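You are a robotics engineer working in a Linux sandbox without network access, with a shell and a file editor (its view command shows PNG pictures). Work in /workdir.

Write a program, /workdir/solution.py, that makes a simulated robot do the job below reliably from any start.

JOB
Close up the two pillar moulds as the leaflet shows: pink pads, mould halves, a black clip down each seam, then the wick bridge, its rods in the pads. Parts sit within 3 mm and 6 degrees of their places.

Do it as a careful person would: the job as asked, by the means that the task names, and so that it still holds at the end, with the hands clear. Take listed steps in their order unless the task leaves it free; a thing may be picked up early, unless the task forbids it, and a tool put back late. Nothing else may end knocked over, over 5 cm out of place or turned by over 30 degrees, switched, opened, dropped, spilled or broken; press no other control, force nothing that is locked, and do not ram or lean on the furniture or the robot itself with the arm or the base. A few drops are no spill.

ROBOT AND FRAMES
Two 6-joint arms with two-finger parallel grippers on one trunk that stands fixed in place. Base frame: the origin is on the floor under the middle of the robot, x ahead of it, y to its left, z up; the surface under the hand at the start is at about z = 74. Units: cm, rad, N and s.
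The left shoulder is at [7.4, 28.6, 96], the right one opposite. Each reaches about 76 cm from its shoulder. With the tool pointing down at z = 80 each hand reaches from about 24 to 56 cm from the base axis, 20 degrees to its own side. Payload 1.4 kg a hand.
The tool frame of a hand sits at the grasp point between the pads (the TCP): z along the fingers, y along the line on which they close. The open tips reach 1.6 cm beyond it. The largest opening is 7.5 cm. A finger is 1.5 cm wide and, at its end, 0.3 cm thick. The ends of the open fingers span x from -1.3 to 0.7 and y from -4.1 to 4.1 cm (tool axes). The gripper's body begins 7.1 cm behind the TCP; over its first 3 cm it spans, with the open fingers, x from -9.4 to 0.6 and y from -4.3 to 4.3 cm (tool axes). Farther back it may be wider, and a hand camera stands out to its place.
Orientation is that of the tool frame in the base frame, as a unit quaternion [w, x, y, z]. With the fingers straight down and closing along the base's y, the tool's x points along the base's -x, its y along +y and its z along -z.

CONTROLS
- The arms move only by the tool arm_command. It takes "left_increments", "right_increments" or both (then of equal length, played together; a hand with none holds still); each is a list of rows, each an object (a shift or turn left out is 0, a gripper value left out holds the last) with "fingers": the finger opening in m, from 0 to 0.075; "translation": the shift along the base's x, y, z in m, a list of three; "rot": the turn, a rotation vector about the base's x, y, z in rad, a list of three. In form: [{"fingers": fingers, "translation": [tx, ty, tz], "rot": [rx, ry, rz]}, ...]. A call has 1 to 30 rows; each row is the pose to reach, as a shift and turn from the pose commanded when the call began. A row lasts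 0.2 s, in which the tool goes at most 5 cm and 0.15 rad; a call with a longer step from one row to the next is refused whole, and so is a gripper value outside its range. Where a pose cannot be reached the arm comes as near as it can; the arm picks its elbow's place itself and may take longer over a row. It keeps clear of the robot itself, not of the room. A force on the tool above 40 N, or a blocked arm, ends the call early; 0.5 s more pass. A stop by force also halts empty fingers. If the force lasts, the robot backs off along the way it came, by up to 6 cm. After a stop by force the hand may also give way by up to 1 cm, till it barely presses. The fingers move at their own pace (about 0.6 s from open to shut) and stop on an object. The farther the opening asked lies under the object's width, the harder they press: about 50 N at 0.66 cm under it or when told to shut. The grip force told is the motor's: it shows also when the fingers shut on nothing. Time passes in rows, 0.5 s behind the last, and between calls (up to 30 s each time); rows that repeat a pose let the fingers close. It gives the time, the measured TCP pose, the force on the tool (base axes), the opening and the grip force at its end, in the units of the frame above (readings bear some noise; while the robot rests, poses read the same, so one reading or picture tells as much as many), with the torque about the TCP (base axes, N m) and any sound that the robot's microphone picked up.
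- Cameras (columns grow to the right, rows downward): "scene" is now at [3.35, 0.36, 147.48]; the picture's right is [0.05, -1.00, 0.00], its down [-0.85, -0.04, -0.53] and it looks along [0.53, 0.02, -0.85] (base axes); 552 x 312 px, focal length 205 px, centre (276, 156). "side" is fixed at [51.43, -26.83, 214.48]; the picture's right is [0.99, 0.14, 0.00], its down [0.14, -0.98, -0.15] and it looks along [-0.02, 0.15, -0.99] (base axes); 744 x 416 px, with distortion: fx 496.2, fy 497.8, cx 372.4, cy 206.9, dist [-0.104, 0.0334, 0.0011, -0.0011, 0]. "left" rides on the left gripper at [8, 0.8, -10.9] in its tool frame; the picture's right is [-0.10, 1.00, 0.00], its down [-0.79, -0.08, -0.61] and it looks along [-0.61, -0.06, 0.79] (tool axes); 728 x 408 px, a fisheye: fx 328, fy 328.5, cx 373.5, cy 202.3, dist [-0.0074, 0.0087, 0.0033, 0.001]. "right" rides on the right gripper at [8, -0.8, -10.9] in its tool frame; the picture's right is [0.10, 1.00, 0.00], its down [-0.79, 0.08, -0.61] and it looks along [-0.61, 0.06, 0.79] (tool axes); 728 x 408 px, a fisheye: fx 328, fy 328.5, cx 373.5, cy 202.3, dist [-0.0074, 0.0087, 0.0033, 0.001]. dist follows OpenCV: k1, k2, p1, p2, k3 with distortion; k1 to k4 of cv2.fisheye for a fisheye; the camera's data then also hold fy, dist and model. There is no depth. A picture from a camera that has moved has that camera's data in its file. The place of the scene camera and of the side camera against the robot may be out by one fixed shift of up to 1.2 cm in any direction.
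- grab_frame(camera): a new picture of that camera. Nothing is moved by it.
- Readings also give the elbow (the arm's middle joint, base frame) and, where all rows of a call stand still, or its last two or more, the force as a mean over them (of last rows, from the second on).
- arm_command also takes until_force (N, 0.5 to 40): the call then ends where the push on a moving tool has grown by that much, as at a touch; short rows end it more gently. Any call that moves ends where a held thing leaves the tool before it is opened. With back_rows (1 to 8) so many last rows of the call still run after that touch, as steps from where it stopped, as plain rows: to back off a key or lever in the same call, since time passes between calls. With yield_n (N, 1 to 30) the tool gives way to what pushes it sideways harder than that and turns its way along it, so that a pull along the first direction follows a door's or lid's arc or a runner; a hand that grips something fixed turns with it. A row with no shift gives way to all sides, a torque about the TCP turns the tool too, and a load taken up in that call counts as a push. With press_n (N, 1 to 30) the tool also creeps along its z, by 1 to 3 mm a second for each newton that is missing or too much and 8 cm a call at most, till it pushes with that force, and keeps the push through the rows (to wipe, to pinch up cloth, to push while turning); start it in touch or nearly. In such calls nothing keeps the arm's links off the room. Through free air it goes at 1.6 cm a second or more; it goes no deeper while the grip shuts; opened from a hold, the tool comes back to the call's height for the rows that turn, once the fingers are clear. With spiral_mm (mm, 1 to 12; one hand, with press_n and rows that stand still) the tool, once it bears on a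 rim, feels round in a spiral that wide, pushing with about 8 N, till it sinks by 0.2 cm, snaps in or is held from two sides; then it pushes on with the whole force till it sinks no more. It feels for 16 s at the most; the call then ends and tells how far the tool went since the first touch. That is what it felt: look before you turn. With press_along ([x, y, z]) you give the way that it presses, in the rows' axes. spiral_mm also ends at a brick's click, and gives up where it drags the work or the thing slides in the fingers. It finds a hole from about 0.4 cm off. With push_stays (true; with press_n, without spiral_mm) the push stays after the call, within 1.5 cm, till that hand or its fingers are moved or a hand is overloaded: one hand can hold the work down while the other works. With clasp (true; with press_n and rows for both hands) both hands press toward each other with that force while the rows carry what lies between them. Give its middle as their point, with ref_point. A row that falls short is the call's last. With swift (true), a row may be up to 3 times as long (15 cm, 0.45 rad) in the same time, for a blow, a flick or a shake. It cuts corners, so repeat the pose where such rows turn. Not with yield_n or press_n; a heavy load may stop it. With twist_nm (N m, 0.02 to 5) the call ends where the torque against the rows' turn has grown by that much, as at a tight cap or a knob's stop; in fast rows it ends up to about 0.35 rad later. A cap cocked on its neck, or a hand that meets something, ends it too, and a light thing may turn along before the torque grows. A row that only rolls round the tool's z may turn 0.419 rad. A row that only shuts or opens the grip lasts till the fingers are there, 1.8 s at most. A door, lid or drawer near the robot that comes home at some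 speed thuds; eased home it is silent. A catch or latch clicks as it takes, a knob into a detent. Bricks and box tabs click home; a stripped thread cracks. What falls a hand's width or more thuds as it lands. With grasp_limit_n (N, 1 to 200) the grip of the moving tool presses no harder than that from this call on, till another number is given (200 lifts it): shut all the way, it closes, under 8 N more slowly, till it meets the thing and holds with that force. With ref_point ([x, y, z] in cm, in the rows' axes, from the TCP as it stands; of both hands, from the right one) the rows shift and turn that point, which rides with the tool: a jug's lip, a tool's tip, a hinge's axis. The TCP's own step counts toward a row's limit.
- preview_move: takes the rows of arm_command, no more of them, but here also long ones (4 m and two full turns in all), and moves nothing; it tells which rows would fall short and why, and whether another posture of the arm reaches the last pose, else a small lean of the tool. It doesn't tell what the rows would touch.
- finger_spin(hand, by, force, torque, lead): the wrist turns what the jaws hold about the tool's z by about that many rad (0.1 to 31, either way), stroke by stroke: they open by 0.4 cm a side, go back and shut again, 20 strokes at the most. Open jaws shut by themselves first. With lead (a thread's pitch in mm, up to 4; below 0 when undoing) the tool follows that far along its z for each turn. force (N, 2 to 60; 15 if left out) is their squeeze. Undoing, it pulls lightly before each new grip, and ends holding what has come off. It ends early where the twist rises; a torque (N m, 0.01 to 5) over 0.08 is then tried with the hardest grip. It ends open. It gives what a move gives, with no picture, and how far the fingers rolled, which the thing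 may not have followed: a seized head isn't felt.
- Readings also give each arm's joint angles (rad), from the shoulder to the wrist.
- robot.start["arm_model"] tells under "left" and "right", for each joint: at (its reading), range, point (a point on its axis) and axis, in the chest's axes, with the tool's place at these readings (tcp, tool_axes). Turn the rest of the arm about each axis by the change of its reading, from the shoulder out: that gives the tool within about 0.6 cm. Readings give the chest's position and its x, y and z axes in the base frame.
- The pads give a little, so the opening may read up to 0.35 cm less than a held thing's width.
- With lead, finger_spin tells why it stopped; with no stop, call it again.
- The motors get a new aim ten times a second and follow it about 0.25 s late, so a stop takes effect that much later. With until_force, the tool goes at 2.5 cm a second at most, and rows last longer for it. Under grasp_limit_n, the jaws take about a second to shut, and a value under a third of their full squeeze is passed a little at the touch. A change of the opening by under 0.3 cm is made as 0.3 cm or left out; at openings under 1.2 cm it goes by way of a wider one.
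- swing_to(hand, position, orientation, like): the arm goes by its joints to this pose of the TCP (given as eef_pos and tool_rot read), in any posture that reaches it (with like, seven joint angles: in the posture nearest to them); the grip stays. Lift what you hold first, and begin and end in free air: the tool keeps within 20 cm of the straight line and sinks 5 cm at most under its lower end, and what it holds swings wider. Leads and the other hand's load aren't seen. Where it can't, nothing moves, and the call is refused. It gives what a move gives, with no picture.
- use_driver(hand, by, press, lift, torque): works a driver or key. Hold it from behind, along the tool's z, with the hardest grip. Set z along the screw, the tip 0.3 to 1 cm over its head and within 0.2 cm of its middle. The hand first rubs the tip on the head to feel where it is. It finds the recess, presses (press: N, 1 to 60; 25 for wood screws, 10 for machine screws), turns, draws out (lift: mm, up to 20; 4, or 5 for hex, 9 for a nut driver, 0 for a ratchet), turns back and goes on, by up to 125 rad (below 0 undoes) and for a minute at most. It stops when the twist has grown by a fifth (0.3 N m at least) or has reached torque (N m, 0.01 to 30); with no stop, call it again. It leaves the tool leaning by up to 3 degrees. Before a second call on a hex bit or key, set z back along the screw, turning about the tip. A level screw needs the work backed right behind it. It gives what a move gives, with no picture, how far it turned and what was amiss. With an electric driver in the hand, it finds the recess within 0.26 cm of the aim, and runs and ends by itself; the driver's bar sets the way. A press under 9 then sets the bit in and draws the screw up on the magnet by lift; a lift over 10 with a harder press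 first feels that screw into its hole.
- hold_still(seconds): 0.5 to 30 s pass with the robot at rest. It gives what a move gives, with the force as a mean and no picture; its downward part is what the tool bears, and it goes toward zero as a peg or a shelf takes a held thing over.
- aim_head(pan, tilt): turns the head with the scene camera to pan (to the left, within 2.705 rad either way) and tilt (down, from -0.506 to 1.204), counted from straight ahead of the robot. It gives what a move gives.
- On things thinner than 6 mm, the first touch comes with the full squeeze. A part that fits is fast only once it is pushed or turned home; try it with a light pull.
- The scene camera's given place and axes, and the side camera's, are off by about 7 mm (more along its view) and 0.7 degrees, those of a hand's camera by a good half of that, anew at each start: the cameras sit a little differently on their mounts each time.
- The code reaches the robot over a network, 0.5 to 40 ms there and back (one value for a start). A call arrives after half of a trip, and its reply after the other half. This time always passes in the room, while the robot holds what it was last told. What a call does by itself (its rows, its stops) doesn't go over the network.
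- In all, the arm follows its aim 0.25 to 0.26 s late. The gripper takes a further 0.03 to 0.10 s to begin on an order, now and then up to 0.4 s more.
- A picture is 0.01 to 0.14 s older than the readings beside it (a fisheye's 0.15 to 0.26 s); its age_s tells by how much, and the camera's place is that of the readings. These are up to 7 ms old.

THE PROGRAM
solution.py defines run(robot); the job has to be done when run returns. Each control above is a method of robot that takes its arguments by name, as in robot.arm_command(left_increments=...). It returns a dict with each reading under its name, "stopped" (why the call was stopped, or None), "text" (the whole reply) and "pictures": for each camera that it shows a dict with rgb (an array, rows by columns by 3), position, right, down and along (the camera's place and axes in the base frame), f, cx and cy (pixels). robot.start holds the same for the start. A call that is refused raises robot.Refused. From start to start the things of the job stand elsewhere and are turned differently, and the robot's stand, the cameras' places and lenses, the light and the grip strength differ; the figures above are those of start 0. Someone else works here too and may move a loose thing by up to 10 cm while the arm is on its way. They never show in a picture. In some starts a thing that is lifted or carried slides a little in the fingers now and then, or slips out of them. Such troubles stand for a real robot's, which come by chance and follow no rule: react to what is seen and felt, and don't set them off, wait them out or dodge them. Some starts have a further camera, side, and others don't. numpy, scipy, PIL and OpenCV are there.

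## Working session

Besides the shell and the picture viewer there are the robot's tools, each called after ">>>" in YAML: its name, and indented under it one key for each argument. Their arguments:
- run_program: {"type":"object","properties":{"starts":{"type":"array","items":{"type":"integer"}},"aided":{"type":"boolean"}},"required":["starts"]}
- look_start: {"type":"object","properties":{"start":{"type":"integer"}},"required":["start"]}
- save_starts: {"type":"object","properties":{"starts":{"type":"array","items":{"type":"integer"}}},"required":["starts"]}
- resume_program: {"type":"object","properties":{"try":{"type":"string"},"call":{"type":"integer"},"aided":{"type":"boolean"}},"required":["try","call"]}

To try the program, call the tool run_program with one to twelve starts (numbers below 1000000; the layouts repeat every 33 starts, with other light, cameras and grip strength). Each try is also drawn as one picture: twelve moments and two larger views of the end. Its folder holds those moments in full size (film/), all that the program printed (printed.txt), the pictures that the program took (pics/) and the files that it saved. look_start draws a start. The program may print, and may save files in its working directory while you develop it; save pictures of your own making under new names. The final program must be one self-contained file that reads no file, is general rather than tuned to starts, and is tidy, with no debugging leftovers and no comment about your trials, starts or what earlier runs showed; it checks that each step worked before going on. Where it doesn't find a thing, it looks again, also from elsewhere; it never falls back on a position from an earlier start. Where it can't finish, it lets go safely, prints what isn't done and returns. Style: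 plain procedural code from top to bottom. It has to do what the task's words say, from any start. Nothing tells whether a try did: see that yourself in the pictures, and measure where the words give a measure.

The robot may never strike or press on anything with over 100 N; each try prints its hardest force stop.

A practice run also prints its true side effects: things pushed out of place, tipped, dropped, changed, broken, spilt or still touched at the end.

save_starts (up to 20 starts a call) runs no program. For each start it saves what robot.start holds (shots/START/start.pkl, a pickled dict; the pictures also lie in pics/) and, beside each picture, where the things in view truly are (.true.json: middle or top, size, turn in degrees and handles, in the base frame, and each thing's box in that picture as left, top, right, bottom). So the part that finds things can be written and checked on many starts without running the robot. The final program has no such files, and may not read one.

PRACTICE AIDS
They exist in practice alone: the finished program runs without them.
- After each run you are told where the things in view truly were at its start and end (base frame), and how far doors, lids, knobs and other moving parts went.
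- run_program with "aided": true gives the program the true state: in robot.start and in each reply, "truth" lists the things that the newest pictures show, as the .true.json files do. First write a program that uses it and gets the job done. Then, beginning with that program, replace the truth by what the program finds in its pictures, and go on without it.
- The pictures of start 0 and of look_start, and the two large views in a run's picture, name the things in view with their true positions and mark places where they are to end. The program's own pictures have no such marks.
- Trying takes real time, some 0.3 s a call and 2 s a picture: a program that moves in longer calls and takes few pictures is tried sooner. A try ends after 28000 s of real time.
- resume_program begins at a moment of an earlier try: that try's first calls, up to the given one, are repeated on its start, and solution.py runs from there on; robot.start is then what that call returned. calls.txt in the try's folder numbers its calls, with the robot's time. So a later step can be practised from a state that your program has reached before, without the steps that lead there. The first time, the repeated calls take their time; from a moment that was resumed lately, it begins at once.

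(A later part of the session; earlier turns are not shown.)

```bash
cd /workdir/dev/src; cat 8_plan*
```

```text
# ---------------------------------------------------------------- choosing grips

DOWN = pose(turn=Y * np.pi)
USUAL_TILTS = range(-28, 77, 4)
ODD = 4.0     # the cost of a way of doing things that is only a last resort
STRAIGHT_LIFT = {"pad": 2.0, "half": 3.0, "clip": 5.5, "bridge": 2.5}


def wall_hold(sides, tilt):
    """How deep and how far along to pinch a mould's wall, so that the tilted fingers clear the walls beside it."""
    outline = np.concatenate([np.linspace(FINGER[i, [edge, 0]], FINGER[i + 1, [edge, 0]], 40)
                              for edge in (1, 2) for i in (1, 2, 3)]) - PINCH[::2]
    along, down = (outline @ pose(turn=Y * tilt * DEG)[:3:2, :3:2]).T
    for depth in np.arange(1.3, -0.3, -0.05):
        sunk = along[down > -depth]
        if np.ptp(sunk) < 2 * APOTHEM[sides] * np.tan(np.pi / sides) - 0.55:
            break
    return depth, -(sunk.min() + sunk.max()) / 2


def grip_pose(point, face, tilt, along=0.0, skew=0.0):
    """The fingers closing on this point, across the direction face; angles are in degrees."""
    return (pose(point, Z * (face - 90) * DEG) @ DOWN @ pose(X * along, X * skew * DEG)
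            @ pose(turn=-Y * tilt * DEG) @ pose(-PINCH))


def family(kind):
    return kind.split()[-1].rstrip("46")


def grip_width(kind, grip):
    shape = SHAPES[kind]
    return WALL if family(kind) == "half" else np.ptp(shape["quads"][shape["colours"] != UNMODELLED] @ grip[:3, 1])


def grips_at(kind, tilt):
    """The fingers' poses in a part's frame at this tilt, each with a cost for holding less surely."""
    sides, usual = 6 if kind.endswith("6") else 4, tilt in USUAL_TILTS
    corners = np.arange(sides) * 360 / sides
    faces = corners + 180 / sides
    if family(kind) == "pad":
        point, along = Z * (2.05 if usual else 1.25), usual * max(0, tilt - 30) / 35
        return ([(grip_pose(point, face, tilt, along), 0) for face in faces]
                + [(grip_pose(point - Z * 0.3, corner, tilt), ODD) for corner in corners])
    if family(kind) == "clip":
        return [(grip_pose(Z * 3.3, face, tilt), ODD * (face % 90 > 0)) for face in range(0, 360, 45)]
    if family(kind) == "half" and abs(tilt) < 80:
        depth, along = wall_hold(sides, tilt)
        point = [APOTHEM[sides] + WALL / 2, 0, HALF_HEIGHT - depth]
        return [(pose(turn=Z * face * DEG) @ grip_pose(point, flip, tilt, along), 3 * max(0, 0.8 - depth) ** 2)
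                for face in faces[:sides // 2] for flip in (0, 180)]
    if kind == "bridge" and usual:
        return [(grip_pose(Z * (ROD_LENGTH + 0.62), face, tilt, along, skew), abs(along) / 20 + cost)
                for along in (-6, -3, 0, 3, 6, 8.5) for face in (90, 270)
                for skew, cost in ((0, 0), (-39, ODD), (39, ODD), (-90, ODD), (90, ODD))]
    return []


@functools.lru_cache(maxsize=None)
def grip_table(kind, odd_ones):
    """The usual grips on a part; the odd ones are for parts that stand far off or have fallen over."""
    rows = [(grip, tilt, cost, grip_width(kind, grip))
            for tilt in [*USUAL_TILTS, *range(88, 181, 12), *range(-40, -180, -12)] for grip, cost in grips_at(kind, tilt)
            if odd_ones or (tilt in USUAL_TILTS and cost < ODD)]
    return dict(zip(("pose", "tilt", "cost", "width"), map(np.array, zip(*rows))))


def gripper_gaps(poses, points, widths):
    """For each pose of the fingers, opened a little beyond a width, the gripper's distance from these points."""
    if not len(points) or not len(poses):
        return np.full(len(poses), 10.0)
    x, y, z = ((points - poses[:, None, :3, 3]) @ poses[:, :3, :3]).transpose(2, 0, 1)
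    y, half = abs(y), np.reshape(widths, (-1, 1)) / 2
    back, front, thick = (np.interp(z, FINGER[:, 0], FINGER[:, column]) for column in (1, 2, 3))
    fingers = (back - x, x - front, half - y, y - half - 0.6 - thick, -7.1 - z, z - 1.6)
    body = (-9.4 - x, x - 1.0, y - np.maximum(4.7, half + 3.2), -26 - z, z + 6.6)
    camera = (-x, x - 10.2, y - 2.2, -13.3 - z, z + 9.8, 0.785 * x + 0.62 * z - 0.75)
    return np.min([functools.reduce(np.maximum, sides).min(1) for sides in (fingers, body, camera)], 0)


def obstacles(near, but=None):
    """Points on everything round this place, except on one thing."""
    clouds = [apply(place(body), CLOUDS[body["kind"]]) for body in solids()
              if body is not but and body["kind"] in CLOUDS and body["state"] != "held"]
    points = np.concatenate(clouds + [WORLD["clutter"]])
    return points[np.linalg.norm(points - near, axis=1) < 28]


def crowding(thing, T, grips, wanted):
    """For each wanted grip on a thing at this pose, the cost of coming close to the table and to other things."""
    poses = T @ grips["pose"]
    heights = poses[:, 2, :3] @ GRIPPER_CORNERS.T + poses[:, 2, 3:] - TABLE
    usable = wanted & (heights[:, :4].min(1) > -0.3) & (heights[:, 4:].min(1) > 0.4)
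    gaps = np.full(len(poses), -1.0)
    gaps[usable] = np.minimum(gripper_gaps(poses[usable], obstacles(T[:3, 3], thing), grips["width"][usable]),
                              heights[usable, 4:].min(1) - 0.4)
    return np.where(gaps < -0.2, np.inf, 2 * np.clip(1 - gaps / 1.5, 0, 2) ** 2)


def strain(places, grips, lift):
    """For each place of a thing, each hand and each grip, the cost of the arm being near its limits there or above."""
    poses = np.asarray(places)[:, None] @ grips["pose"]
    room = np.stack([np.minimum(*(solve_arm(hand, as_read(hand, raised(poses, height)))[1] for height in (0, lift)))
                     for hand in SIDE], 1)
    return np.where(room < 0.0, np.inf, 2.5 * np.clip(1 - room / 0.12, 0, 1) ** 2)


def effort(thing, T, grips, lift):
    """For each hand and grip, the cost of holding a thing at this pose."""
    costs = strain([T], grips, lift)[0]
    return costs + crowding(thing, T, grips, np.isfinite(costs).any(0))


def sharing(places, grips):
    """Costs that keep each hand to its own end of the bridge, so that both can hold it at these places."""
    along = grips["pose"][:, 0, :3] @ GRIPPER_CORNERS.T + grips["pose"][:, 0, 3:]
    end = (along.min(1) > 1.5).astype(float) - (along.max(1) < -1.5)
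    leftward = np.asarray(places)[:, 1, 0, None, None] * np.array(list(SIDE.values()))[:, None] * end
    return np.where(leftward > 0.7, 0, np.inf)


def spare_places(thing, stances):
    """Poses on free parts of the table, each with a cost for how close other things are."""
    spots, shape = WORLD["free table"], shape_of(thing)
    points = np.concatenate([apply(place(body), CLOUDS[body["kind"]][::3]) for body in WORLD["bodies"]
                             if body is not thing and body["kind"] in CLOUDS])
    gaps = np.linalg.norm(spots[:, None, :2] - points[:, :2], axis=2).min(1) - min(shape["half size"][0], 9)
    free = np.flatnonzero(gaps > 2)
    turns = [on_support(thing["kind"], pose(turn=Z * yaw * DEG) @ stance @ pose(-shape["middle"]), 0)
             for stance, _ in stances for yaw in range(0, 360, 20)]
    pairs = np.random.default_rng(0).permutation(len(free) * len(turns))[:2500]
    spot, turn = free[pairs // len(turns)], pairs % len(turns)
    places = np.array(turns)[turn]
    places[:, :3, 3] += spots[spot]
    return places, np.clip(1 - gaps[spot] / 7, 0, 1)


def taking_costs(thing, odd_ones):
    """The grips to choose from, and the cost for each hand of taking the thing so. A present hold is the first grip."""
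    grips = grip_table(thing["kind"], odd_ones)
    if thing["state"] != "held":
        return grips, grips["cost"] + effort(thing, place(thing), grips, 3.6 if thing["state"] == "stored" else 1.0)
    hold = {"pose": inverse(thing["rest"]), "tilt": 0, "cost": 0, "width": thing["width"]}
    grips = {name: np.r_[[hold[name]], column] for name, column in grips.items()}
    costs = np.full((2, len(grips["cost"])), np.inf)
    if thing["offered"]:
        costs = grips["cost"] + effort(thing, place(thing), grips, 1.0) + sharing([place(thing)], grips)[0]
    holder = [held_by(hand) is thing for hand in SIDE]
    costs[holder] = np.where(np.arange(costs.shape[1]) == 0, 0, np.inf)
    return grips, costs


def seating_costs(thing, seats, grips):
    """The cost for each seat, hand and grip. A clip may be let go a little short of home."""
    lift = STRAIGHT_LIFT[family(thing["kind"])]
    costs = np.array([effort(thing, T, grips, lift) for T in seats])
    if family(thing["kind"]) == "clip":
        costs = np.minimum(costs, [ODD + effort(thing, raised(T, 1.8), grips, lift - 1.8) for T in seats])
    return costs + grips["cost"] + ((grips["tilt"] - 5) / 25) ** 2


def spare_place_plans(thing, seats, grips, taking, seating):
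    """Plans that first take the thing to a spare place. The bridge can't stand there: the other hand takes it over."""
    hand_over = thing["kind"] == "bridge"
    stances = STANCES[thing["kind"]][:None if thing["fell"] and not hand_over else 1]
    places, tight = spare_places(thing, stances)
    taking = taking + np.minimum(grips["tilt"] ** 2, 60 ** 2) / 50 ** 2
    if len(stances) > 1:
        seating = np.minimum(seating, np.where(abs(grips["tilt"] - 14) < 43, 3 * ODD + grips["cost"], np.inf))
    detour = 1.2 + tight + sum(np.linalg.norm(places[:, :3, 3] - T[:3, 3], axis=1) for T in (place(thing), seats[0])) / 100
    useful = np.flatnonzero(np.isfinite(taking).any(0) | np.isfinite(seating).any(0))
    grips, taking, seating = pick_rows(grips, useful), taking[:, useful], seating[:, useful]
    there = strain(places, grips, 4.0) + (sharing(places, grips) if hand_over else 0)
    plans = []
    for index in np.argsort(detour + (there + taking).min((1, 2)) + (there + seating).min((1, 2)))[:45:3]:
        here = there[index] + crowding(thing, places[index], grips, np.isfinite(there[index]).any(0))
        onward = (here + seating).min(1)
        total = detour[index] + here + taking + (onward[::-1, None] if hand_over else onward.min())
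        side, grip = np.unravel_index(total.argmin(), total.shape)
        plans.append((total.min(), side, useful[grip], None, places[index]))
    return plans


def plan_move(thing, seats):
    """Choose a hand, a grip, and the number of a seat, or else a spare place from which a seat can be reached."""
    for odd_ones in (False, True):
        grips, taking = taking_costs(thing, odd_ones)
        seating = seating_costs(thing, seats, grips)
        direct = taking + seating + (1000 if thing["kind"] == "unread clip" or thing["grip anew"] else 0)
        number, side, grip = np.unravel_index(direct.argmin(), direct.shape)
        plans = [(direct.min(), side, grip, number, None)]
        if direct.min() > taking.min() + seating.min() + 1.5:
            plans += spare_place_plans(thing, seats, grips, taking, seating.min(0))
        cost, side, grip, number, spare = min(plans, key=lambda plan: plan[0])
        if cost < 2 * ODD:
            break
    TRACE("plan", thing["kind"], thing["state"], list(SIDE)[side], "tilt", grips["tilt"][grip], "extra", round(grips["cost"][grip], 1), "cost", round(cost, 2), "direct", round(direct.min(), 2), "pick", round(taking.min(), 2), "seat", round(seating.min(), 2), None if spare is None else spare[:2, 3].round())
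    if cost >= 1000:
        raise Setback("no grip reaches it")
    return list(SIDE)[side], grips["pose"][grip], number, spare


# The parts in the leaflet's order, each with its kind and its seat on the base. The rear is the base's +y side.
MOULD_TOP = LEDGE + HALF_HEIGHT + CLIP_CAP
SEATS = {
    "six-sided pad": ("pad6", pose([SOCKET_X[6], 0, PLATE_TOP])),
    "square pad": ("pad4", pose([SOCKET_X[4], 0, PLATE_TOP])),
    "rear six-sided half": ("half6", pose([SOCKET_X[6], 0, LEDGE])),
    "rear square half": ("half4", pose([SOCKET_X[4], 0, LEDGE])),
    "front six-sided half": ("half6", pose([SOCKET_X[6], 0, LEDGE], Z * np.pi)),
    "front square half": ("half4", pose([SOCKET_X[4], 0, LEDGE], Z * np.pi)),
    "six-sided mould's inner clip": ("clip", pose([SOCKET_X[6] + CLIP_OUT, 0, MOULD_TOP - CLIP_HEIGHT])),
    "square mould's inner clip": ("clip", pose([SOCKET_X[4] - CLIP_OUT, 0, MOULD_TOP - CLIP_HEIGHT], Z * np.pi)),
    "six-sided mould's outer clip": ("clip", pose([SOCKET_X[6] - CLIP_OUT, 0, MOULD_TOP - CLIP_HEIGHT], Z * np.pi)),
    "square mould's outer clip": ("clip", pose([SOCKET_X[4] + CLIP_OUT, 0, MOULD_TOP - CLIP_HEIGHT])),
    "wick bridge": ("bridge", pose(Z * (MOULD_TOP - ROD_LENGTH)))}


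def alike_seats(kind, seat):
    """The seat in all the turns in which the part is the same."""
    count = {"pad6": 6, "pad4": 4, "bridge": 2}.get(kind, 1)
    return [seat @ pose(turn=Z * 2 * np.pi * turn / count) for turn in range(count)]
```

```bash
cd /workdir/dev/src; cat 9_job*
```

```text
# ---------------------------------------------------------------- finding the parts

def set_up(robot):
    WORLD.clear()
    WORLD.update(robot=robot, bodies=[], cov=np.zeros((0, 0)), eyes={}, arms={}, joints={},
                 missing=0, refuted=[], table=np.array([[40.0, 0.0]]))
    for camera in ("scene", *SIDE):
        steady, unsteady = (STEADY_ERROR, POSTURE_ERROR) if camera in SIDE else (STEADY_ERROR / 3, POSTURE_ERROR / 50)
        eye = add_body("eye", np.eye(4), unsteady, steady=add_body("error", np.eye(4), 0 * steady),
                       unsteady=unsteady, mount=np.eye(4), white=np.log(np.float32([165, 150, 130])))
        both = rows_of([eye["steady"], eye])
        WORLD["cov"][np.ix_(both, both)] += np.tile(steady, (2, 2))
        WORLD["eyes"][camera] = eye
        if camera in SIDE:
            WORLD["arms"][camera] = {"eye": eye, "fingers": add_body("fingers", np.eye(4), spread(0.35, 0.35, 0.3, 0.3), eye)}
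    note(robot.start)
    for camera, eye in WORLD["eyes"].items():
        eye["joints"] = WORLD["joints"][camera]
        if camera in SIDE:
            WORLD["arms"][camera]["command"] = eye["reading"]
            eye["mount"] = inverse(eye["reading"]) @ given_pose(robot.start["pictures"][camera])
    WORLD["stand"] = add_body("robot stand", np.eye(4), spread(0.1, 0.1, 0.1, 0.1))
    kinds = ["base", "block"] + [kind.replace("clip", "unread clip") for kind, _ in SEATS.values()]
    WORLD["base"], block, *_, bridge = [add_body(kind, np.eye(4), np.eye(6), state="lost") for kind in kinds]
    attach(bridge, pose(Z * BRIDGE_IN_BLOCK), spread(0.1, 0.03, 1.5, 1), block, "stored")


def depth_in(region):
    return cv2.distanceTransform(np.uint8(region), cv2.DIST_L2, 5)


def chart_table(view):
    """From the head's picture, note where the table is bare, and where other things may stand on it."""
    bare = table_region(view, expected_colours(view) < UNMODELLED)
    table = cv2.morphologyEx(np.uint8(bare), cv2.MORPH_CLOSE, np.ones((13, 13))) > 0
    free = (depth_in(bare) > 6) & (depth_in(depth_in(table) < 12) < 5.5)
    WORLD["free table"] = GROUND[3::3, ::3][free[3::3, ::3]]
    beyond = depth_in(~table)
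    behind = (beyond > 1) & (beyond < 14) & (np.cumsum(bare, 0) > 15)
    WORLD["clutter"] = (GROUND + Z * (1 + 1.9 * beyond[..., None]))[:, ::2][behind[:, ::2]]


def survey():
    """Look over the whole table with the head, the arms being out of the way."""
    for hand in SIDE:
        park(hand)
    for pan in (0.0, 0.45, -0.45):
        note(WORLD["robot"].aim_head(pan=pan, tilt=1.0))
        view = look("scene")
        if pan == 0:
            chart_table(view)
        if not things("lost"):
            break


def use(hand):
    """Clear the table for this hand."""
    for other in SIDE:
        if other != hand and not (held_by(other) and held_by(other)["offered"]):
            park(other)


def peer_at(point, facing=None):
    """Bring a hand's camera close to a point, if possible on the side that faces this way."""
    poses = np.array([pose(point, Z * heading * DEG) @ pose(turn=-Y * tilt * DEG) @ DOWN @ pose(turn=Z * roll * DEG) @ pose([aside, 0, -ahead])
                      for heading in range(-90, 91, 30) for tilt in (0, 25, 50, 70) for roll in range(-120, 121, 30)
                      for aside, ahead in ((4, 14), (14, 12), (20, 6), (10, 20))])
    poses = poses[(poses[:, 2, :3] @ GRIPPER_CORNERS.T).min(1) + poses[:, 2, 3] > CARRY_LEVEL - 1]
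    poses = poses[gripper_gaps(poses, obstacles(point), 4) > 2]
    choices = []
    for hand in SIDE:
        sight = (poses @ WORLD["eyes"][hand]["mount"])[:, :3, 3] - point
        worth = (0.3 + unit(sight) @ (Z if facing is None else facing)) / np.linalg.norm(sight, axis=1)
        worth[solve_arm(hand, as_read(hand, poses))[1] < 0.03] = -1
        choices.append((worth.max(), hand, poses[worth.argmax()]))
    worth, hand, T = max(choices, key=lambda choice: choice[0])
    if worth > 0:
        use(hand)
        travel(hand, T, None if held_by(hand) else 7.5)
        look(hand)


def find(kind):
    """The parts of this kind that are yet to be seated. If none is known, look for one with the hands' cameras."""
    spots = [(22, -30), (22, 0), (22, 30), (45, 35), (45, 0), (45, -35)]
    while True:
        known = [thing for thing in solids() if thing["kind"].endswith(kind) and thing["seat"] is None]
        if known:
            return known
        if not spots:
            WORLD["missing"] = -1
            raise Setback(f"no {family(kind)} is to be seen")
        peer_at(np.r_[spots.pop(), TABLE])


def choose_part(name):
    """The part for this seat: one that has been begun with, else the nearest."""
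    kind, seat = SEATS[name]
    seat = place(WORLD["base"]) @ seat
    thing = min(find(kind), key=lambda part: (not part["begun"], apart(place(part), seat)[0]))
    thing["begun"] = True
    if thing["kind"] == "unread clip":
        peer_at(middle_of(thing), -(place(thing) @ pose(turn=Z * thing["slot"].argmax() * np.pi / 2))[:3, 0])
    if thing["state"] == "lost":
        raise Setback("something has been moved")
    return thing


# ---------------------------------------------------------------- picking up and putting down
# A target is a pose that counts from a body, or the mean of several such poses.

def target_pose(target):
    poses = [place(body) @ T for body, T in target]
    return nudged(poses[0], np.mean([step_between(poses[0], T) for T in poses], 0))


def fingers_for(hand, T):
    """The fingers' pose that brings what they hold, or else themselves, to this pose."""
    return T @ inverse(held_by(hand)["T"]) if held_by(hand) else T


def check_hold(hand):
    """Make sure that the load of this hand is still between its fingers."""
    thing = held_by(hand)
    if thing and WORLD["arms"][hand]["fingers"]["opening"] < 0.4 * thing["width"]:
        thing["fell"] = True
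        forget(thing)
        raise Setback("the part slipped out of the fingers")


def watch(hand, target):
    """Look with a hand, and make sure that its load is still in it and its target still there."""
    before = target_pose(target)
    check_hold(hand)
    look(hand)
    distance, angle = apart(before, target_pose(target))
    if distance > 2 or angle > 10 * DEG or any(rides_on(body, lost) for body, _ in target for lost in things("lost")):
        raise Setback("something has been moved")


def home_in(hand, target, offset, allowed):
    """Steer by the hand's camera till the load, or else the fingers, is at this offset from the target."""
    for attempt in range(6):
        steer(hand, fingers_for(hand, pose(offset) @ target_pose(target)))
        watch(hand, target)
        goal = within_reach(hand, fingers_for(hand, pose(offset) @ target_pose(target)))
        load = inverse(fingers_for(hand, np.eye(4)))
        miss = step_between(finger_pose(hand) @ load, goal @ load)
        TRACE("  miss", np.round(offset, 1), (miss[:3] * 10).round(1), (miss[3:] / DEG).round(1))
        if max(np.hypot(*miss[:2]), abs(miss[2]) / 3, np.linalg.norm(miss[3:]) * 2.5) < allowed * (1 + attempt / 4):
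            break
    if np.linalg.norm(miss[:3]) > 1.5:
        raise Setback("the arm doesn't get there")


def withdraw(hand, width, distance=3.5):
    """Open the fingers and draw them off a part."""
    ease_off(hand)
    set_fingers(hand, min(width + 1.1, 7.5))
    T = finger_pose(hand)
    glide(hand, within_reach(hand, pose(way_out(T) * distance) @ T))


def pick_up(hand, thing, grip):
    """Grip a part, which the other hand may be holding out, and lift it a little."""
    fingers, width, target = WORLD["arms"][hand]["fingers"], grip_width(thing["kind"], grip), [(thing, grip)]
    out, givers = way_out(target_pose(target)), [other for other in SIDE if held_by(other)]
    use(hand)
    travel(hand, pose(out * 5.5) @ target_pose(target), min(width + 2.0, 7.5))
    watch(hand, target)
    home_in(hand, target, out * 2.6, 0.3)
    home_in(hand, target, out * 0, 0.15)
    # The closing fingers square the part up between them; only a miss in their own plane stays.
    miss = step_between(np.eye(4), inverse(target_pose(target)) @ finger_pose(hand))
    in_hand = inverse(grip @ nudged(np.eye(4), miss * [1, 0, 1, 0, 1, 0]))
    set_fingers(hand, 0)
    TRACE("closed", fingers["opening"])
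    if not 0.4 * width < fingers["opening"] < width + 0.7:
        withdraw(hand, max(width, fingers["opening"]))
        if thing["state"] == "loose":
            forget(thing)
        raise Setback("the fingers missed the part")
    attach(thing, finger_pose(hand) @ in_hand, spread(0.08, 0.08, 1.3, 1.3, in_hand[:3, 3] - PINCH), fingers, "held")
    thing.update({"width": width, "offered": False, "grip anew": False})
    for giver in givers:
        withdraw(giver, width + 1)
        park(giver)
    glide(hand, within_reach(hand, raised(finger_pose(hand), 4.0)))
    watch(hand, [(WORLD["stand"], np.eye(4))])


def press(hand, command, wiggle=0.0):
    """Go slowly to a command, then circle this widely round it. The arm gives, so a command beyond a stop is a push."""
    turns = np.arange(1, 19) * np.pi / 3
    circling = [pose(wiggle * np.sin(turn / 6) * np.array([np.cos(turn), np.sin(turn), 0])) @ command for turn in turns]
    play(hand, rows_along(hand, [command], 0.4) + (circling if wiggle else []) + [command])


def ease_off(hand):
    """Stop pushing, and stay put."""
    play(hand, rows_along(hand, [WORLD["arms"][hand]["eye"]["reading"]], 1.0))


def put_down(hand, spare):
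    """Stand the held part on a spare place; the bridge is only held out there."""
    thing, target = held_by(hand), [(WORLD["stand"], spare)]
    travel(hand, fingers_for(hand, raised(spare, 3)))
    watch(hand, target)
    home_in(hand, target, Z * 0.7, 0.35)
    if thing["kind"] == "bridge":
        thing.update({"offered": True, "grip anew": False})
        return
    drop = place(thing)[2, 3] - on_support(thing["kind"], place(thing))[2, 3]
    press(hand, raised(WORLD["arms"][hand]["command"], -drop - 0.3))
    set_loose(thing, nudged(spare, step_between(spare, place(thing)) * [1, 1, 0, 0, 0, 1]), spread(0.3, 0.03, 0.1, 3))
    withdraw(hand, thing["width"] + 0.5)
    look(hand)


# ---------------------------------------------------------------- seating

# For each sort of part, the stops on the way to its seat: offset from the seat and the miss allowed there.
APPROACH = {"pad": [((0, 0, 2.0), 0.25), ((0, 0, 1.0), 0.08)],
            "half": [((0, 0.7, 2.6), 0.3), ((0, 0.15, 1.2), 0.1)],
            "clip": [((0, 0, 5.0), 0.3), ((0, 0, 4.45), 0.05)],
            "bridge": [((0, 0, 9.8), 0.5), ((0, 0, 5.0), 0.5), ((0, 0, 2.3), 0.15)]}
# How far over its seat a part that misses comes to rest, and how far aside it is then tried.
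ENTRY = {"pad": (0.6, 0.12), "half": (0.8, 0.12), "clip": (4.0, 0.09), "bridge": (1.5, 0.5)}


def push_down(hand, target, command, wiggle=0.0):
    """Press to this command. Returns how far the held part then is above and beside its target."""
    press(hand, command, wiggle)
    check_hold(hand)
    look(hand)
    miss = step_between(target_pose(target), place(held_by(hand)))
    TRACE("pressed", wiggle, (miss[:3] * 10).round(1), (miss[3:] / DEG).round(1), WORLD["arms"][hand]["force"])
    return miss[2], np.hypot(*miss[:2])


def enter_seat(hand, target):
    """Steer the held part over its seat and ease it in. Only a light push is used: a mould tips over readily."""
    sort, axes = family(held_by(hand)["kind"]), target_pose(target)[:3, :3]
    stops, (entry, dither) = APPROACH[sort], ENTRY[sort]
    travel(hand, fingers_for(hand, pose(axes @ stops[0][0] * [3, 3, 1] + 2 * Z) @ target_pose(target)))
    watch(hand, target)
    across = unit(finger_pose(hand)[:3, 1] * [1, 1, 0])
    for attempt, (ahead, aside) in enumerate(((0, 0), (1, 0), (-1, 0), (0, 0.7), (0, -0.7), (2, 0), (-2, 0))):
        shift = dither * (ahead * np.cross(across, Z) + aside * across)
        for offset, allowed in stops[-1 if attempt else 0:]:
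            home_in(hand, target, axes @ offset + shift, allowed)
        hover = WORLD["arms"][hand]["command"]
        if sort == "half":
            shift = shift - 0.15 * axes[:, 1]
        home = command_for(hand, fingers_for(hand, pose(shift) @ target_pose(target)))
        if sort == "half":
            press(hand, raised(home, 1.15))
        for depth, wiggle in ((0.9, 0), (1.2, 0 if sort == "clip" else 0.4)):
            above, beside = push_down(hand, target, raised(home, entry - depth), wiggle)
            if above < entry - 0.35 and beside < 0.6:
                return True
        press(hand, hover)
    return False


def push_home(hand, target):
    """Push a part that has entered its seat down as far as the fingers can follow it."""
    thing, short = held_by(hand), 0
    if thing["kind"] == "clip":
        heights = np.arange(0, 2.5, 0.2)
        poses = np.array([fingers_for(hand, raised(target_pose(target), height)) for height in heights])
        short = heights[np.argmax(gripper_gaps(poses, obstacles(poses[0, :3, 3]), thing["width"]) > 0.15)]
    if thing["kind"] == "bridge":
        home_in(hand, target, Z * 0.5, 0.1)
    above = step_between(target_pose(target), place(thing))[2]
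    home = command_for(hand, fingers_for(hand, raised(target_pose(target), short)))
    for depth in (0.25, 0.7):
        if above > short + 0.2:
            above, _ = push_down(hand, target, raised(home, -depth))


def check_seat(hand, thing, name, seat):
    """Make sure, from the hand that has just let go of it, that a part sits in its place."""
    top = shape_of(thing)["middle"] * [1, 1, 2]
    attach(thing, place(WORLD["base"]) @ seat, spread(0.15, 0.1, 1.5, 2, -top), WORLD["base"], "seated")
    follow_slide(look(hand), thing, (0, -0.4, -0.8, -1.2, -1.6))
    distance, angle = apart(seat @ pose(top), thing["T"] @ pose(top))
    TRACE("seated", thing["kind"], (step_between(seat @ pose(top), thing["T"] @ pose(top)) * np.repeat([10, 1 / DEG], 3)).round(1), thing["seen"], round(thing["agrees"], 2))
    if thing["seen"] >= 12 and thing["agrees"] < 0.35:
        thing["fell"] = True
        forget(thing)
        raise Setback(f"the {name} is not in its seat")
    if distance > (0.22 if thing["kind"] == "bridge" else 0.35) or angle > 6 * DEG:
        set_loose(thing, place(thing), spread(0.3, 0.3, 2, 2, -top))
        raise Setback(f"the {name} doesn't sit right")
    attach(thing, place(WORLD["base"]) @ seat, SEAT_PLAY, WORLD["base"], "seated")
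    thing["seat"] = name


def seat_part(hand, name, seat):
    thing, target = held_by(hand), [(WORLD["base"], seat)]
    if thing["kind"] == "clip":
        target = [(half, inverse(half["rest"]) @ seat) for half in things("seated")
                  if family(half["kind"]) == "half" and apart(half["rest"], seat)[0] < 7.5]
    if not enter_seat(hand, target):
        thing["grip anew"] = True
        raise Setback(f"the {name} doesn't go in")
    push_home(hand, target)
    set_loose(thing, place(thing), spread(0.3, 0.3, 2, 2))
    withdraw(hand, thing["width"], 7.0 if thing["kind"] == "bridge" else 3.5)
    check_seat(hand, thing, name, seat)


# ---------------------------------------------------------------- the job

def work_on(name):
    """Take the next step towards filling this seat."""
    for hand in SIDE:
        check_hold(hand)
    if len(things("lost")) > WORLD["missing"]:
        survey()
    WORLD["missing"] = len(things("lost"))
    base, seats = find("base")[0], alike_seats(*SEATS[name])
    thing = things("held")[0] if things("held") else choose_part(name)
    hand, grip, number, spare = plan_move(thing, [place(base) @ seat for seat in seats])
    if held_by(hand) is not thing:
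        pick_up(hand, thing, grip)
    elif spare is None:
        seat_part(hand, name, seats[number])
    else:
        put_down(hand, spare)


def is_filled(name):
    return any(thing["seat"] == name for thing in WORLD["bodies"])


def run(robot):
    set_up(robot)
    for name in SEATS:
        for _ in range(16):
            try:
                TRACE("JOB", name)
                work_on(name)
            except (Setback, robot.Refused) as trouble:
                TRACE("SETBACK", trouble)
            if is_filled(name):
                break
        else:
            break
    for hand in SIDE:
        park(hand)
    TRACE(look("scene") and "")
    undone = [name for name in SEATS if not is_filled(name)]
    print("Not done: " + ", ".join(undone) if undone else "Both moulds are closed up.")
```

```bash
cd /workdir/dev; cat build.py tail.py h.py ed.py; cat mall.sh tr.sh fin.py
```

```text
"""build.py [final] | [resume RUN PIC script]  -> /workdir/solution.py"""
import sys,glob,re,pickle,base64,zlib
src=''.join(open(f).read().rstrip('\n')+'\n\n\n' for f in sorted(glob.glob('/workdir/dev/src/*.py'))).rstrip('\n')+'\n'
def calls(run):
    f=open(glob.glob(f'/workdir/runs/{run}/calls.pkl')[0],'rb')
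    while True:
        try: yield pickle.load(f)
        except Exception: return
if sys.argv[1:2]==['final']:
    src=re.sub(r'^ *TRACE\(.*\n','',src,flags=re.M)
else:
    src+=open('/workdir/dev/tail.py').read()
    if sys.argv[1:2]==['resume']:
        pics=[c for c in calls(sys.argv[2]) if c['state']]; c=pics[int(sys.argv[3])]
        src+='RESUME=%r\n'%base64.b64encode(zlib.compress(c['state']))+open(sys.argv[4]).read()
        print('resume at call',c['n']-1)
compile(src,'s','exec'); open('/workdir/solution.py','w').write(src); print(src.count('\n'),'lines')


# ================= development tail
import pickle, traceback, base64, zlib
np.set_printoptions(suppress=True, linewidth=200, precision=2)
DEV = {"n": 0, "clock": 0, "log": None, "truth": None, "pic": 0}
def TRACE(*a):
    if DEV["log"] is None: DEV["log"] = open("trace.txt", "w")
    print(f"[{DEV['n']} p{DEV['pic']-1} t{DEV['clock']:.0f}]", *a, file=DEV["log"], flush=True)
def state_bytes():
    return pickle.dumps({k: v for k, v in WORLD.items() if k != "robot"})
class Spy:
    def __init__(self, robot):
        self.robot, self.start, self.Refused, self.out = robot, robot.start, robot.Refused, open("calls.pkl", "wb")
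    def __getattr__(self, name):
        def call(**kw):
            state = state_bytes() if name == "grab_frame" else None
            r = getattr(self.robot, name)(**kw)
            DEV["n"] += 1; DEV["clock"] = r.get("clock", DEV["clock"]); DEV["pic"] += name == "grab_frame"
            text = r.get("text", ""); extra = (text.split("clock:")[0] + " ".join(text.split("head pan")[-1].split("\n")[1:])).strip()
            if name != "grab_frame" and (r.get("stopped") or extra): TRACE("REPLY", r.get("stopped"), extra[:300])
            pickle.dump({"n": DEV["n"], "name": name, "kw": kw, "state": state, "reply": {k: v for k, v in r.items() if k != "pictures" or name == "grab_frame"}}, self.out); self.out.flush()
            return {k: v for k, v in r.items() if k != "truth"}
        return call
real_run = run
def run(robot):
    t = time.process_time()
    try:
        if "RESUME" in globals():
            WORLD.update(pickle.loads(zlib.decompress(base64.b64decode(RESUME))), robot=Spy(robot))
            resumed()
        else:
            real_run(Spy(robot))
    except Exception:
        TRACE(traceback.format_exc()); print(traceback.format_exc()[-400:])
    TRACE("END cpu", time.process_time() - t)
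# dev harness: loads the program's source and gives truth + drawing helpers
import glob,pickle,json,sys,time
sys.path.insert(0,'/workdir/dev')
QUIET=[False]
def TRACE(*a):
    if not QUIET[0]: print(*a)
def SNAP(*a,**k): pass
for f in sorted(glob.glob('/workdir/dev/src/*.py')): exec(compile(open(f).read(),f,'exec'))
import lay
from mont import mont
np.set_printoptions(suppress=True,linewidth=200,precision=2)
NAMES={'pillar mould base':'base','six-sided floor pad':'pad6','square floor pad':'pad4','six-sided mould half':'half6','square mould half':'half4','seam clip':'clip','wick bridge':'bridge','rod block':'block'}
def truth_poses(ts):
    out=[]
    for t in ts:
        k=NAMES.get(t['name'])
        if k:
            T=pose(t['centre'],Z*t['yaw']*DEG)@pose(-SHAPES[k]['middle'])
            if t['tilt']<3: T[2,3]=t['foot_top_z'][0]
            out.append((k,T))
    return out
def layout(s):
    ts=lay.things(s%33)
    out=truth_poses(ts)
    if not any(k=='block' for k,_ in out): out.append(('block',on_support('block',[T for k,T in out if k=='bridge'][0])))
    return out
PERIOD={'pad6':60,'pad4':90,'unread clip':90,'block':180,'loaded block':180,'bridge':180}
def yaw_of(T): return np.degrees(np.arctan2(T[1,0],T[0,0]))
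def error_to(body,tr):
    k={'unread clip':'clip','loaded block':'block'}.get(body['kind'],body['kind']); P=place(body)
    T=min((T for kk,T in tr if kk==k),key=lambda T:np.linalg.norm(T[:3,3]-P[:3,3])); p=PERIOD.get(body['kind'],360)
    return P[:3,3]-T[:3,3],(yaw_of(P)-yaw_of(T)+p/2)%p-p/2
def draw(view,scale=2,gamma=0.7,text=None):
    im=(255*(view['picture']['rgb'][:,:,::-1]/255.)**gamma).astype(np.uint8)
    im=cv2.resize(im,None,fx=scale,fy=scale,interpolation=cv2.INTER_CUBIC)
    m=visible_marks(view,[b for b in solids()])
    if len(m['owner']):
        px=project(view,mark_points(m)); off,found=find_edges(view,m,px,2.5)
        for p,o,f,ol in zip(px,off,found,m['outline']):
            c=((0,255,0) if ol else (255,255,0)) if f and abs(o)<1 else (0,255,255) if f else (0,0,255) if ol else (255,0,255)
            cv2.circle(im,tuple(np.round(((p+.5)*scale-.5)*16).astype(int)),12,c,-1,cv2.LINE_AA,4)
    if view['picture'].get('model')=='fisheye': im=im[::-1,::-1].copy()
    if text: cv2.putText(im,text,(4,16),0,0.55,(0,255,255),1,cv2.LINE_AA)
    return im
def classmap(view):
    cols=np.array([(180,180,0),(0,128,255),(180,80,255),(60,160,200),(255,255,255)],float)
    im=np.clip(np.stack(view['colours'],-1)@cols,0,255).astype(np.uint8)
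    return im[::-1,::-1].copy() if view['picture'].get('model')=='fisheye' else im
def calls(run):
    f=open(sorted(glob.glob(f'/workdir/runs/{run}/calls.pkl')+glob.glob(f'/workdir/runs/{run}_*/calls.pkl'))[0],'rb'); out=[]
    while True:
        try: out.append(pickle.load(f))
        except Exception: return out
def runname(r): return r.replace(':','_start')
def pics(run): return [c for c in calls(runname(run)) if c['state']]
def restore(c):
    WORLD.clear(); WORLD.update(pickle.loads(c['state']))
    WORLD.setdefault('refuted',[]); WORLD.setdefault('table',np.float32([[40.,0]]) if 'clutter' not in WORLD else np.float32([[10,-70],[90,-70],[90,70],[10,70]]))
    for b in WORLD['bodies']:
        for k,v in {'fell':False,'offered':False,'begun':False,'grip anew':False,'seat':None,'bad grips':[],'strikes':0}.items(): b.setdefault(k,v)
        if 'rest' in b: b.setdefault('first rest',b['rest'])
        if 'slot' in b and len(b['slot'])==4: b['slot']=np.zeros(6) if b['kind']!='clip' else np.array([0,-1,-1,-1,-1,0.])
def replay(c):
    restore(c); cam=c['kw']['camera']
    return take_in(cam,c['reply']['pictures'][cam],WORLD['joints'][cam])
import glob
def sub(old,new,count=1):
    hits=[f for f in sorted(glob.glob('/workdir/dev/src/*.py')) if old in open(f).read()]
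    n=sum(open(f).read().count(old) for f in hits)
    assert n==count or (count==0 and n),(n,old)
    for f in hits:
        s=open(f).read(); open(f,'w').write(s.replace(old,new))
def func(name,new):
    """replace a whole top-level function (new='' deletes it)"""
    import re
    for f in sorted(glob.glob('/workdir/dev/src/*.py')):
        s=open(f).read(); m=re.search(r'^def %s\(.*?(?=^\S|\Z)'%name,s,re.M|re.S)
        if m:
            new=new.strip('\n'); open(f,'w').write((s[:m.start()]+(new+'\n\n\n' if new else '')+s[m.end():]).rstrip('\n')+'\n'); return
    raise KeyError(name)
cd /workdir; export OMP_NUM_THREADS=1
python dev/mock.py $(seq 0 16) > /tmp/m0.txt 2>&1 &
python dev/mock.py $(seq 17 32) > /tmp/m1.txt 2>&1; wait; cat /tmp/m0.txt /tmp/m1.txt | sed 's/no grip reaches it/NG/g' | cut -c1-330
# tr.sh RUN:start from to  (call numbers)
awk -v a=$2 -v b=$3 '{n=substr($1,2)+0; if(n>=a&&n<=b)print}' /workdir/runs/${1/:/_start}/trace.txt | grep -v "stripe" | sed 's/  */ /g' | cut -c1-${4:-140}
"""final offsets from the seats, from the last truth in aided logs"""
exec(open('/workdir/dev/h.py').read())
for r in sorted(glob.glob(f'/workdir/runs/{sys.argv[1]}_*')):
    C=[c for c in calls(r.split('/')[-1]) if c['reply'].get('truth')]; tr=C[-1]['reply']['truth']
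    B=[t for t in tr if NAMES.get(t['name'])=='base']
    if not B: continue
    Tb=truth_poses(B)[0][1]; out=[]
    for name,(k,seat) in SEATS.items():
        m=apply(seat,SHAPES[k]['middle']); M=[t for t in tr if NAMES.get(t['name'])==k]
        if M:
            t=min(M,key=lambda t:np.linalg.norm(apply(inverse(Tb),t['centre'])-m)); d=(apply(inverse(Tb),t['centre'])-m)*10
            out.append(f"{np.linalg.norm(d):.1f}"+(f"/{t['tilt']}" if t['tilt'] else '')+(f" {d.round(1)} {t['foot_top_z']}" if k=='bridge' else ''))
        else: out.append('-')
    print(r.split('start')[-1],*out)
```

```bash
cd /workdir/dev; cat mock.py t_survey.py lay.py; cat rp.py cl.py; ls /workdir/runs
```

```text
"""kinematic mock with perfect sight: mock.py [-v] layouts"""
exec(open('/workdir/dev/h.py').read())
VERB='-v' in sys.argv; LOG=[]
def TRACE(*a):
    if VERB and a[0] not in('  miss','closed','pressed'): print(*a)
    if a[0]=='plan' and (a[2]!='held' or a[5]): LOG.append(f"{a[1].split()[-1][0]+a[1][-1]}{a[3][0].upper()}{a[5]}"+('*' if a[7]>=1 else '')+(f'({a[9]:.0f})' if a[9]>5 else '')+('>' if a[-1] is not None else ''))
    if a[0]=='SETBACK': LOG.append(f'!!{a[1]}')
START=pickle.load(open('/workdir/shots/0/start.pkl','rb'))
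GC=surface_points(gripper_shape(2)['quads'],2.)
class Robot:
    class Refused(Exception): pass
    def __init__(s,L):
        s.T={h:pose(START[h+'_eef_pos'],Rotation.from_quat(np.roll(START[h+'_tool_rot'],-1)).as_rotvec()) for h in SIDE}
        s.w={h:7.5 for h in SIDE}; s.start={**START,**s.reply()}; s.L=L; s.t=0; s.warn={}; s.n=0
    def reply(s):
        r={'stopped':None,'head pan, tilt':[0,1]}
        for h in SIDE: r.update({h+'_eef_pos':s.stop(h,s.T[h])[:3,3],h+'_tool_rot':np.roll(Rotation.from_matrix(s.T[h][:3,:3]).as_quat(),1),h+'_gripper_width':s.w[h],h+'_wrist_force':[0,0,0],h+'_joint angles':np.zeros(7)})
        return r
    def stop(s,h,T):
        th=held_by(h) if WORLD.get('robot') is s else None
        if not th: return T
        P=T@th['T']; floor=74.
        if th['kind']=='bridge': floor=74.6
        for k,seat in SEATS.values():
            q=place(WORLD['base'])@seat
            if k==th['kind'] and np.linalg.norm(q[:2,3]-P[:2,3])<1: floor=q[2,3]
        return raised(T,max(0,floor-P[2,3])) if P[2,2]>.9 else T
    def aim_head(s,**k): return s.reply()
    def bad(s,k,v):
        k=f'{k}@{len(LOG)}'; s.warn[k]=min(s.warn.get(k,9),round(float(v),2))
    def arm_command(s,**k):
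        (key,rows),=k.items(); h=key.split('_')[0]; T0=s.T[h]; prev=T0; Ts=[]
        assert len(rows)<=30
        for r in rows:
            T=nudged(T0,np.r_[np.array(r['translation'])*100,r['rot']]); d,a=apart(prev,T); prev=T; Ts.append(s.stop(h,T))
            assert d<5 and a<.15,(d,a)
            if 'fingers' in r:
                assert 0<=r['fingers']<=.075
                b=min((b for b in solids() if family(b['kind']) in STRAIGHT_LIFT),key=lambda b:np.linalg.norm(apply(place(b),CLOUDS[b['kind']])-apply(T,PINCH),axis=1).min())
                s.w[h]=r['fingers']*100 or grip_width(b['kind'],inverse(place(b))@T)
        Ts=np.array(Ts); s.T[h]=prev; s.t+=.2*len(rows)+.7; s.n+=1
        room=solve_arm(h,Ts)[1].min()
        if room<-.027: s.bad('reach',room)
        th=held_by(h)
        for b in solids():
            if b['kind'] in CLOUDS and b is not th:
                P=apply(place(b),CLOUDS[b['kind']]); g=gripper_gaps(Ts,P,s.w[h]).min() if s.w[h]>0 else 1
                if g<-.3: s.bad('hit '+b['kind'],g)
                if th and len(rows)>12 and apart(T0,prev)[0]>7:
                    from scipy.spatial import cKDTree
                    g=cKDTree(P).query(np.concatenate([apply(T@th['T'],CLOUDS[th['kind']]) for T in Ts[3:]]))[0].min()
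                    if g<.6: s.bad('load '+b['kind'],g)
        low=min(lowest_point(h,T) for T in Ts)-TABLE
        o=[x for x in SIDE if x!=h][0]; g=gripper_gaps(Ts,apply(s.T[o],GC),s.w[h]).min()
        if g<2: s.bad('hands',g)
        if low<-.45: s.bad('table',low)
        return s.reply()
def look(camera):
    R=WORLD['robot']
    for k,T in R.L:
        b=next((b for b in things('lost') if b['kind'].endswith(k)),None)
        if b: set_loose(b,T,np.eye(6)); b['kind']=k
    R.L=[]
def chart_table(view):
    c=pickle.load(open('/workdir/dev/charts.pkl','rb')) if glob.glob('/workdir/dev/charts.pkl') else {}
    if S in c: WORLD['free table'],WORLD['clutter']=c[S]; return
    if 'free table' in WORLD: return
    hull=cv2.convexHull(np.array([place(b)[:2,3] for b in things('loose')],np.float32)); WORLD['clutter']=np.zeros((0,3))
    WORLD['free table']=np.array([[x,y,74.] for x in range(23,70,3) for y in range(-50,50,3) if cv2.pointPolygonTest(hull,(x,y),True)>-1])
def follow_slide(*a): pass
import io,contextlib
if __name__=='__main__':
  for S in ([int(a) for a in sys.argv[1:] if a[0]!='-'] or range(33)):
    R=Robot(layout(S)); LOG.clear(); t=time.time(); out=io.StringIO()
    with contextlib.redirect_stdout(sys.stdout if VERB else out): run(R)
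    print(S,' '.join(LOG[:24]),out.getvalue().split('\n')[-2:][0][:8],R.warn or '',f'{R.t:.0f}s cpu{time.time()-t:.0f}',flush=True)
exec(open('/workdir/dev/h.py').read())
import os
LOG=[]; TRACE=lambda *a: LOG.append(a); ims=[]; seen=set()
def first_calls(d,n):
    f=open(d+'/calls.pkl','rb'); return [pickle.load(f) for _ in range(n)]
def upgrade():
    WORLD.setdefault('refuted',[]); WORLD.setdefault('table',np.array([[40.,0]]))
for d in sorted(glob.glob('/workdir/runs/01*_start*')):
    s=int(d.split('start')[1])
    if s in seen: continue
    seen.add(s); c=[c for c in first_calls(d,6) if c['state']][0]
    restore(c); upgrade(); t=time.time(); view=take_in('scene',c['reply']['pictures']['scene'],WORLD['joints']['scene']); t=time.time()-t
    tr=layout(s); errs=[(b['kind'],np.linalg.norm(error_to(b,tr)[0])) for b in things('loose')]
    sc=[float(a[2]) for a in LOG if a[0]=="search"]; LOG.clear()
    print(s,round(t,1),round(view["picture"]["f"]),sc,'lost',[b['kind'] for b in things('lost')],'wrong',[(k,round(e,1)) for k,e in errs if e>2.5])
    im=draw(view,0.7); px=project(view,np.c_[WORLD['table'],np.full(len(WORLD['table']),TABLE)]); cv2.polylines(im,[(px*.7).astype(np.int32)],True,(255,0,0)); ims.append(im)
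mont(ims,'/workdir/v/a.png',4,1,False)
import json,glob,pickle,numpy as np
def things(s):
    out={}
    for f in glob.glob(f'/workdir/shots/{s}/pics/*.true.json'):
        for t in json.load(open(f))['things']:
            out[(t['name'],tuple(t['centre']))]=t
    return sorted(out.values(),key=lambda t:t['name'])
if __name__=='__main__':
  for s in range(40):
    d=pickle.load(open(f'/workdir/shots/{s}/start.pkl','rb'))
    print('==',s,d['left_eef_pos'],d['right_eef_pos'],d['head pan, tilt'],d['chest position'],'side',d['pictures']['side']['position'] if 'side' in d['pictures'] else None)
    print('   ','; '.join(f"{t['name'].replace('six-sided','6').replace('square','4').replace('mould ','').replace('floor ','').replace('seam ','').replace('pillar ','')} {t['centre'][0]:.0f},{t['centre'][1]:.0f} {t['yaw']:.0f}" for t in things(s)))
exec(open('/workdir/dev/h.py').read())
import argparse
a=argparse.ArgumentParser(); a.add_argument('run'); a.add_argument('i',type=int,nargs='+'); a.add_argument('-c',type=int,default=2); a.add_argument('-s',type=float,default=1.2); a.add_argument('--crop',type=int,nargs=4); a.add_argument('-r',action='store_true'); a.add_argument('-v',action='store_true'); a.add_argument('-g',type=float,default=0.7); a.add_argument('-z',action='store_true')
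a=a.parse_args(); P=pics(a.run); ims=[]; QUIET[0]=not a.v
if a.z: a.crop=[215,130,495,408]
for i in a.i:
    view=replay(P[i]); im=draw(view,a.s,a.g)
    if a.v: print(i,' '.join(f"{b['kind']}{b['number']}:{b['seen']}/{b['agrees']:.2f}/{b['creases']:.2f}" for b in solids() if b['seen']))
    if a.r:
        im=cv2.resize((255*(view['picture']['rgb'][:,:,::-1]/255.)**a.g).astype(np.uint8),None,fx=a.s,fy=a.s,interpolation=cv2.INTER_CUBIC)
        if P[i]['kw']['camera']!='scene': im=im[::-1,::-1]
    if a.crop: c=[int(v*a.s) for v in a.crop]; im=im[c[1]:c[3],c[0]:c[2]]
    im=im.copy(); cv2.putText(im,str(i),(4,16),0,0.55,(0,255,255),1,cv2.LINE_AA); ims.append(im)
mont(ims,'/workdir/v/a.png',a.c,1,False)
exec(open('/workdir/dev/h.py').read())
C=calls(runname(sys.argv[1]))
for c in C[int(sys.argv[2])-1:int(sys.argv[3])]:
    r=c['reply']
    if c['name']=='arm_command':
        h='left' if 'left_increments' in c['kw'] else 'right'; rows=c['kw'][h+'_increments']
        print(c['n'],h[0],len(rows),np.round(np.array(rows[-1]['translation'])*100,2),np.round(np.array(rows[-1]['rot'])/DEG,1),rows[-1].get('fingers'),'->',r[h+'_eef_pos'],r[h+'_wrist_force'],r[h+'_gripper_width'],r['stopped'])
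    else:
        t=''
        if len(sys.argv)>4: t=[(x['centre'],x['yaw'],x['tilt']) for x in r.get('truth',[]) if sys.argv[4] in x['name']]
        print(c['n'],c['name'],c['kw'],t)
002_start1
004_start0
005_start0
006_start0
007_start1
007_start11
007_start3
007_start7
008_start0
008_start2
008_start9
009_start0
010_start0
010_start11
010_start12
010_start19
010_start2
010_start27
010_start3
010_start31
010_start32
010_start5
010_start8
010_start9
011_start1
011_start10
011_start11
011_start12
011_start2
011_start25
011_start27
011_start3
011_start4
011_start6
011_start7
011_start9
```

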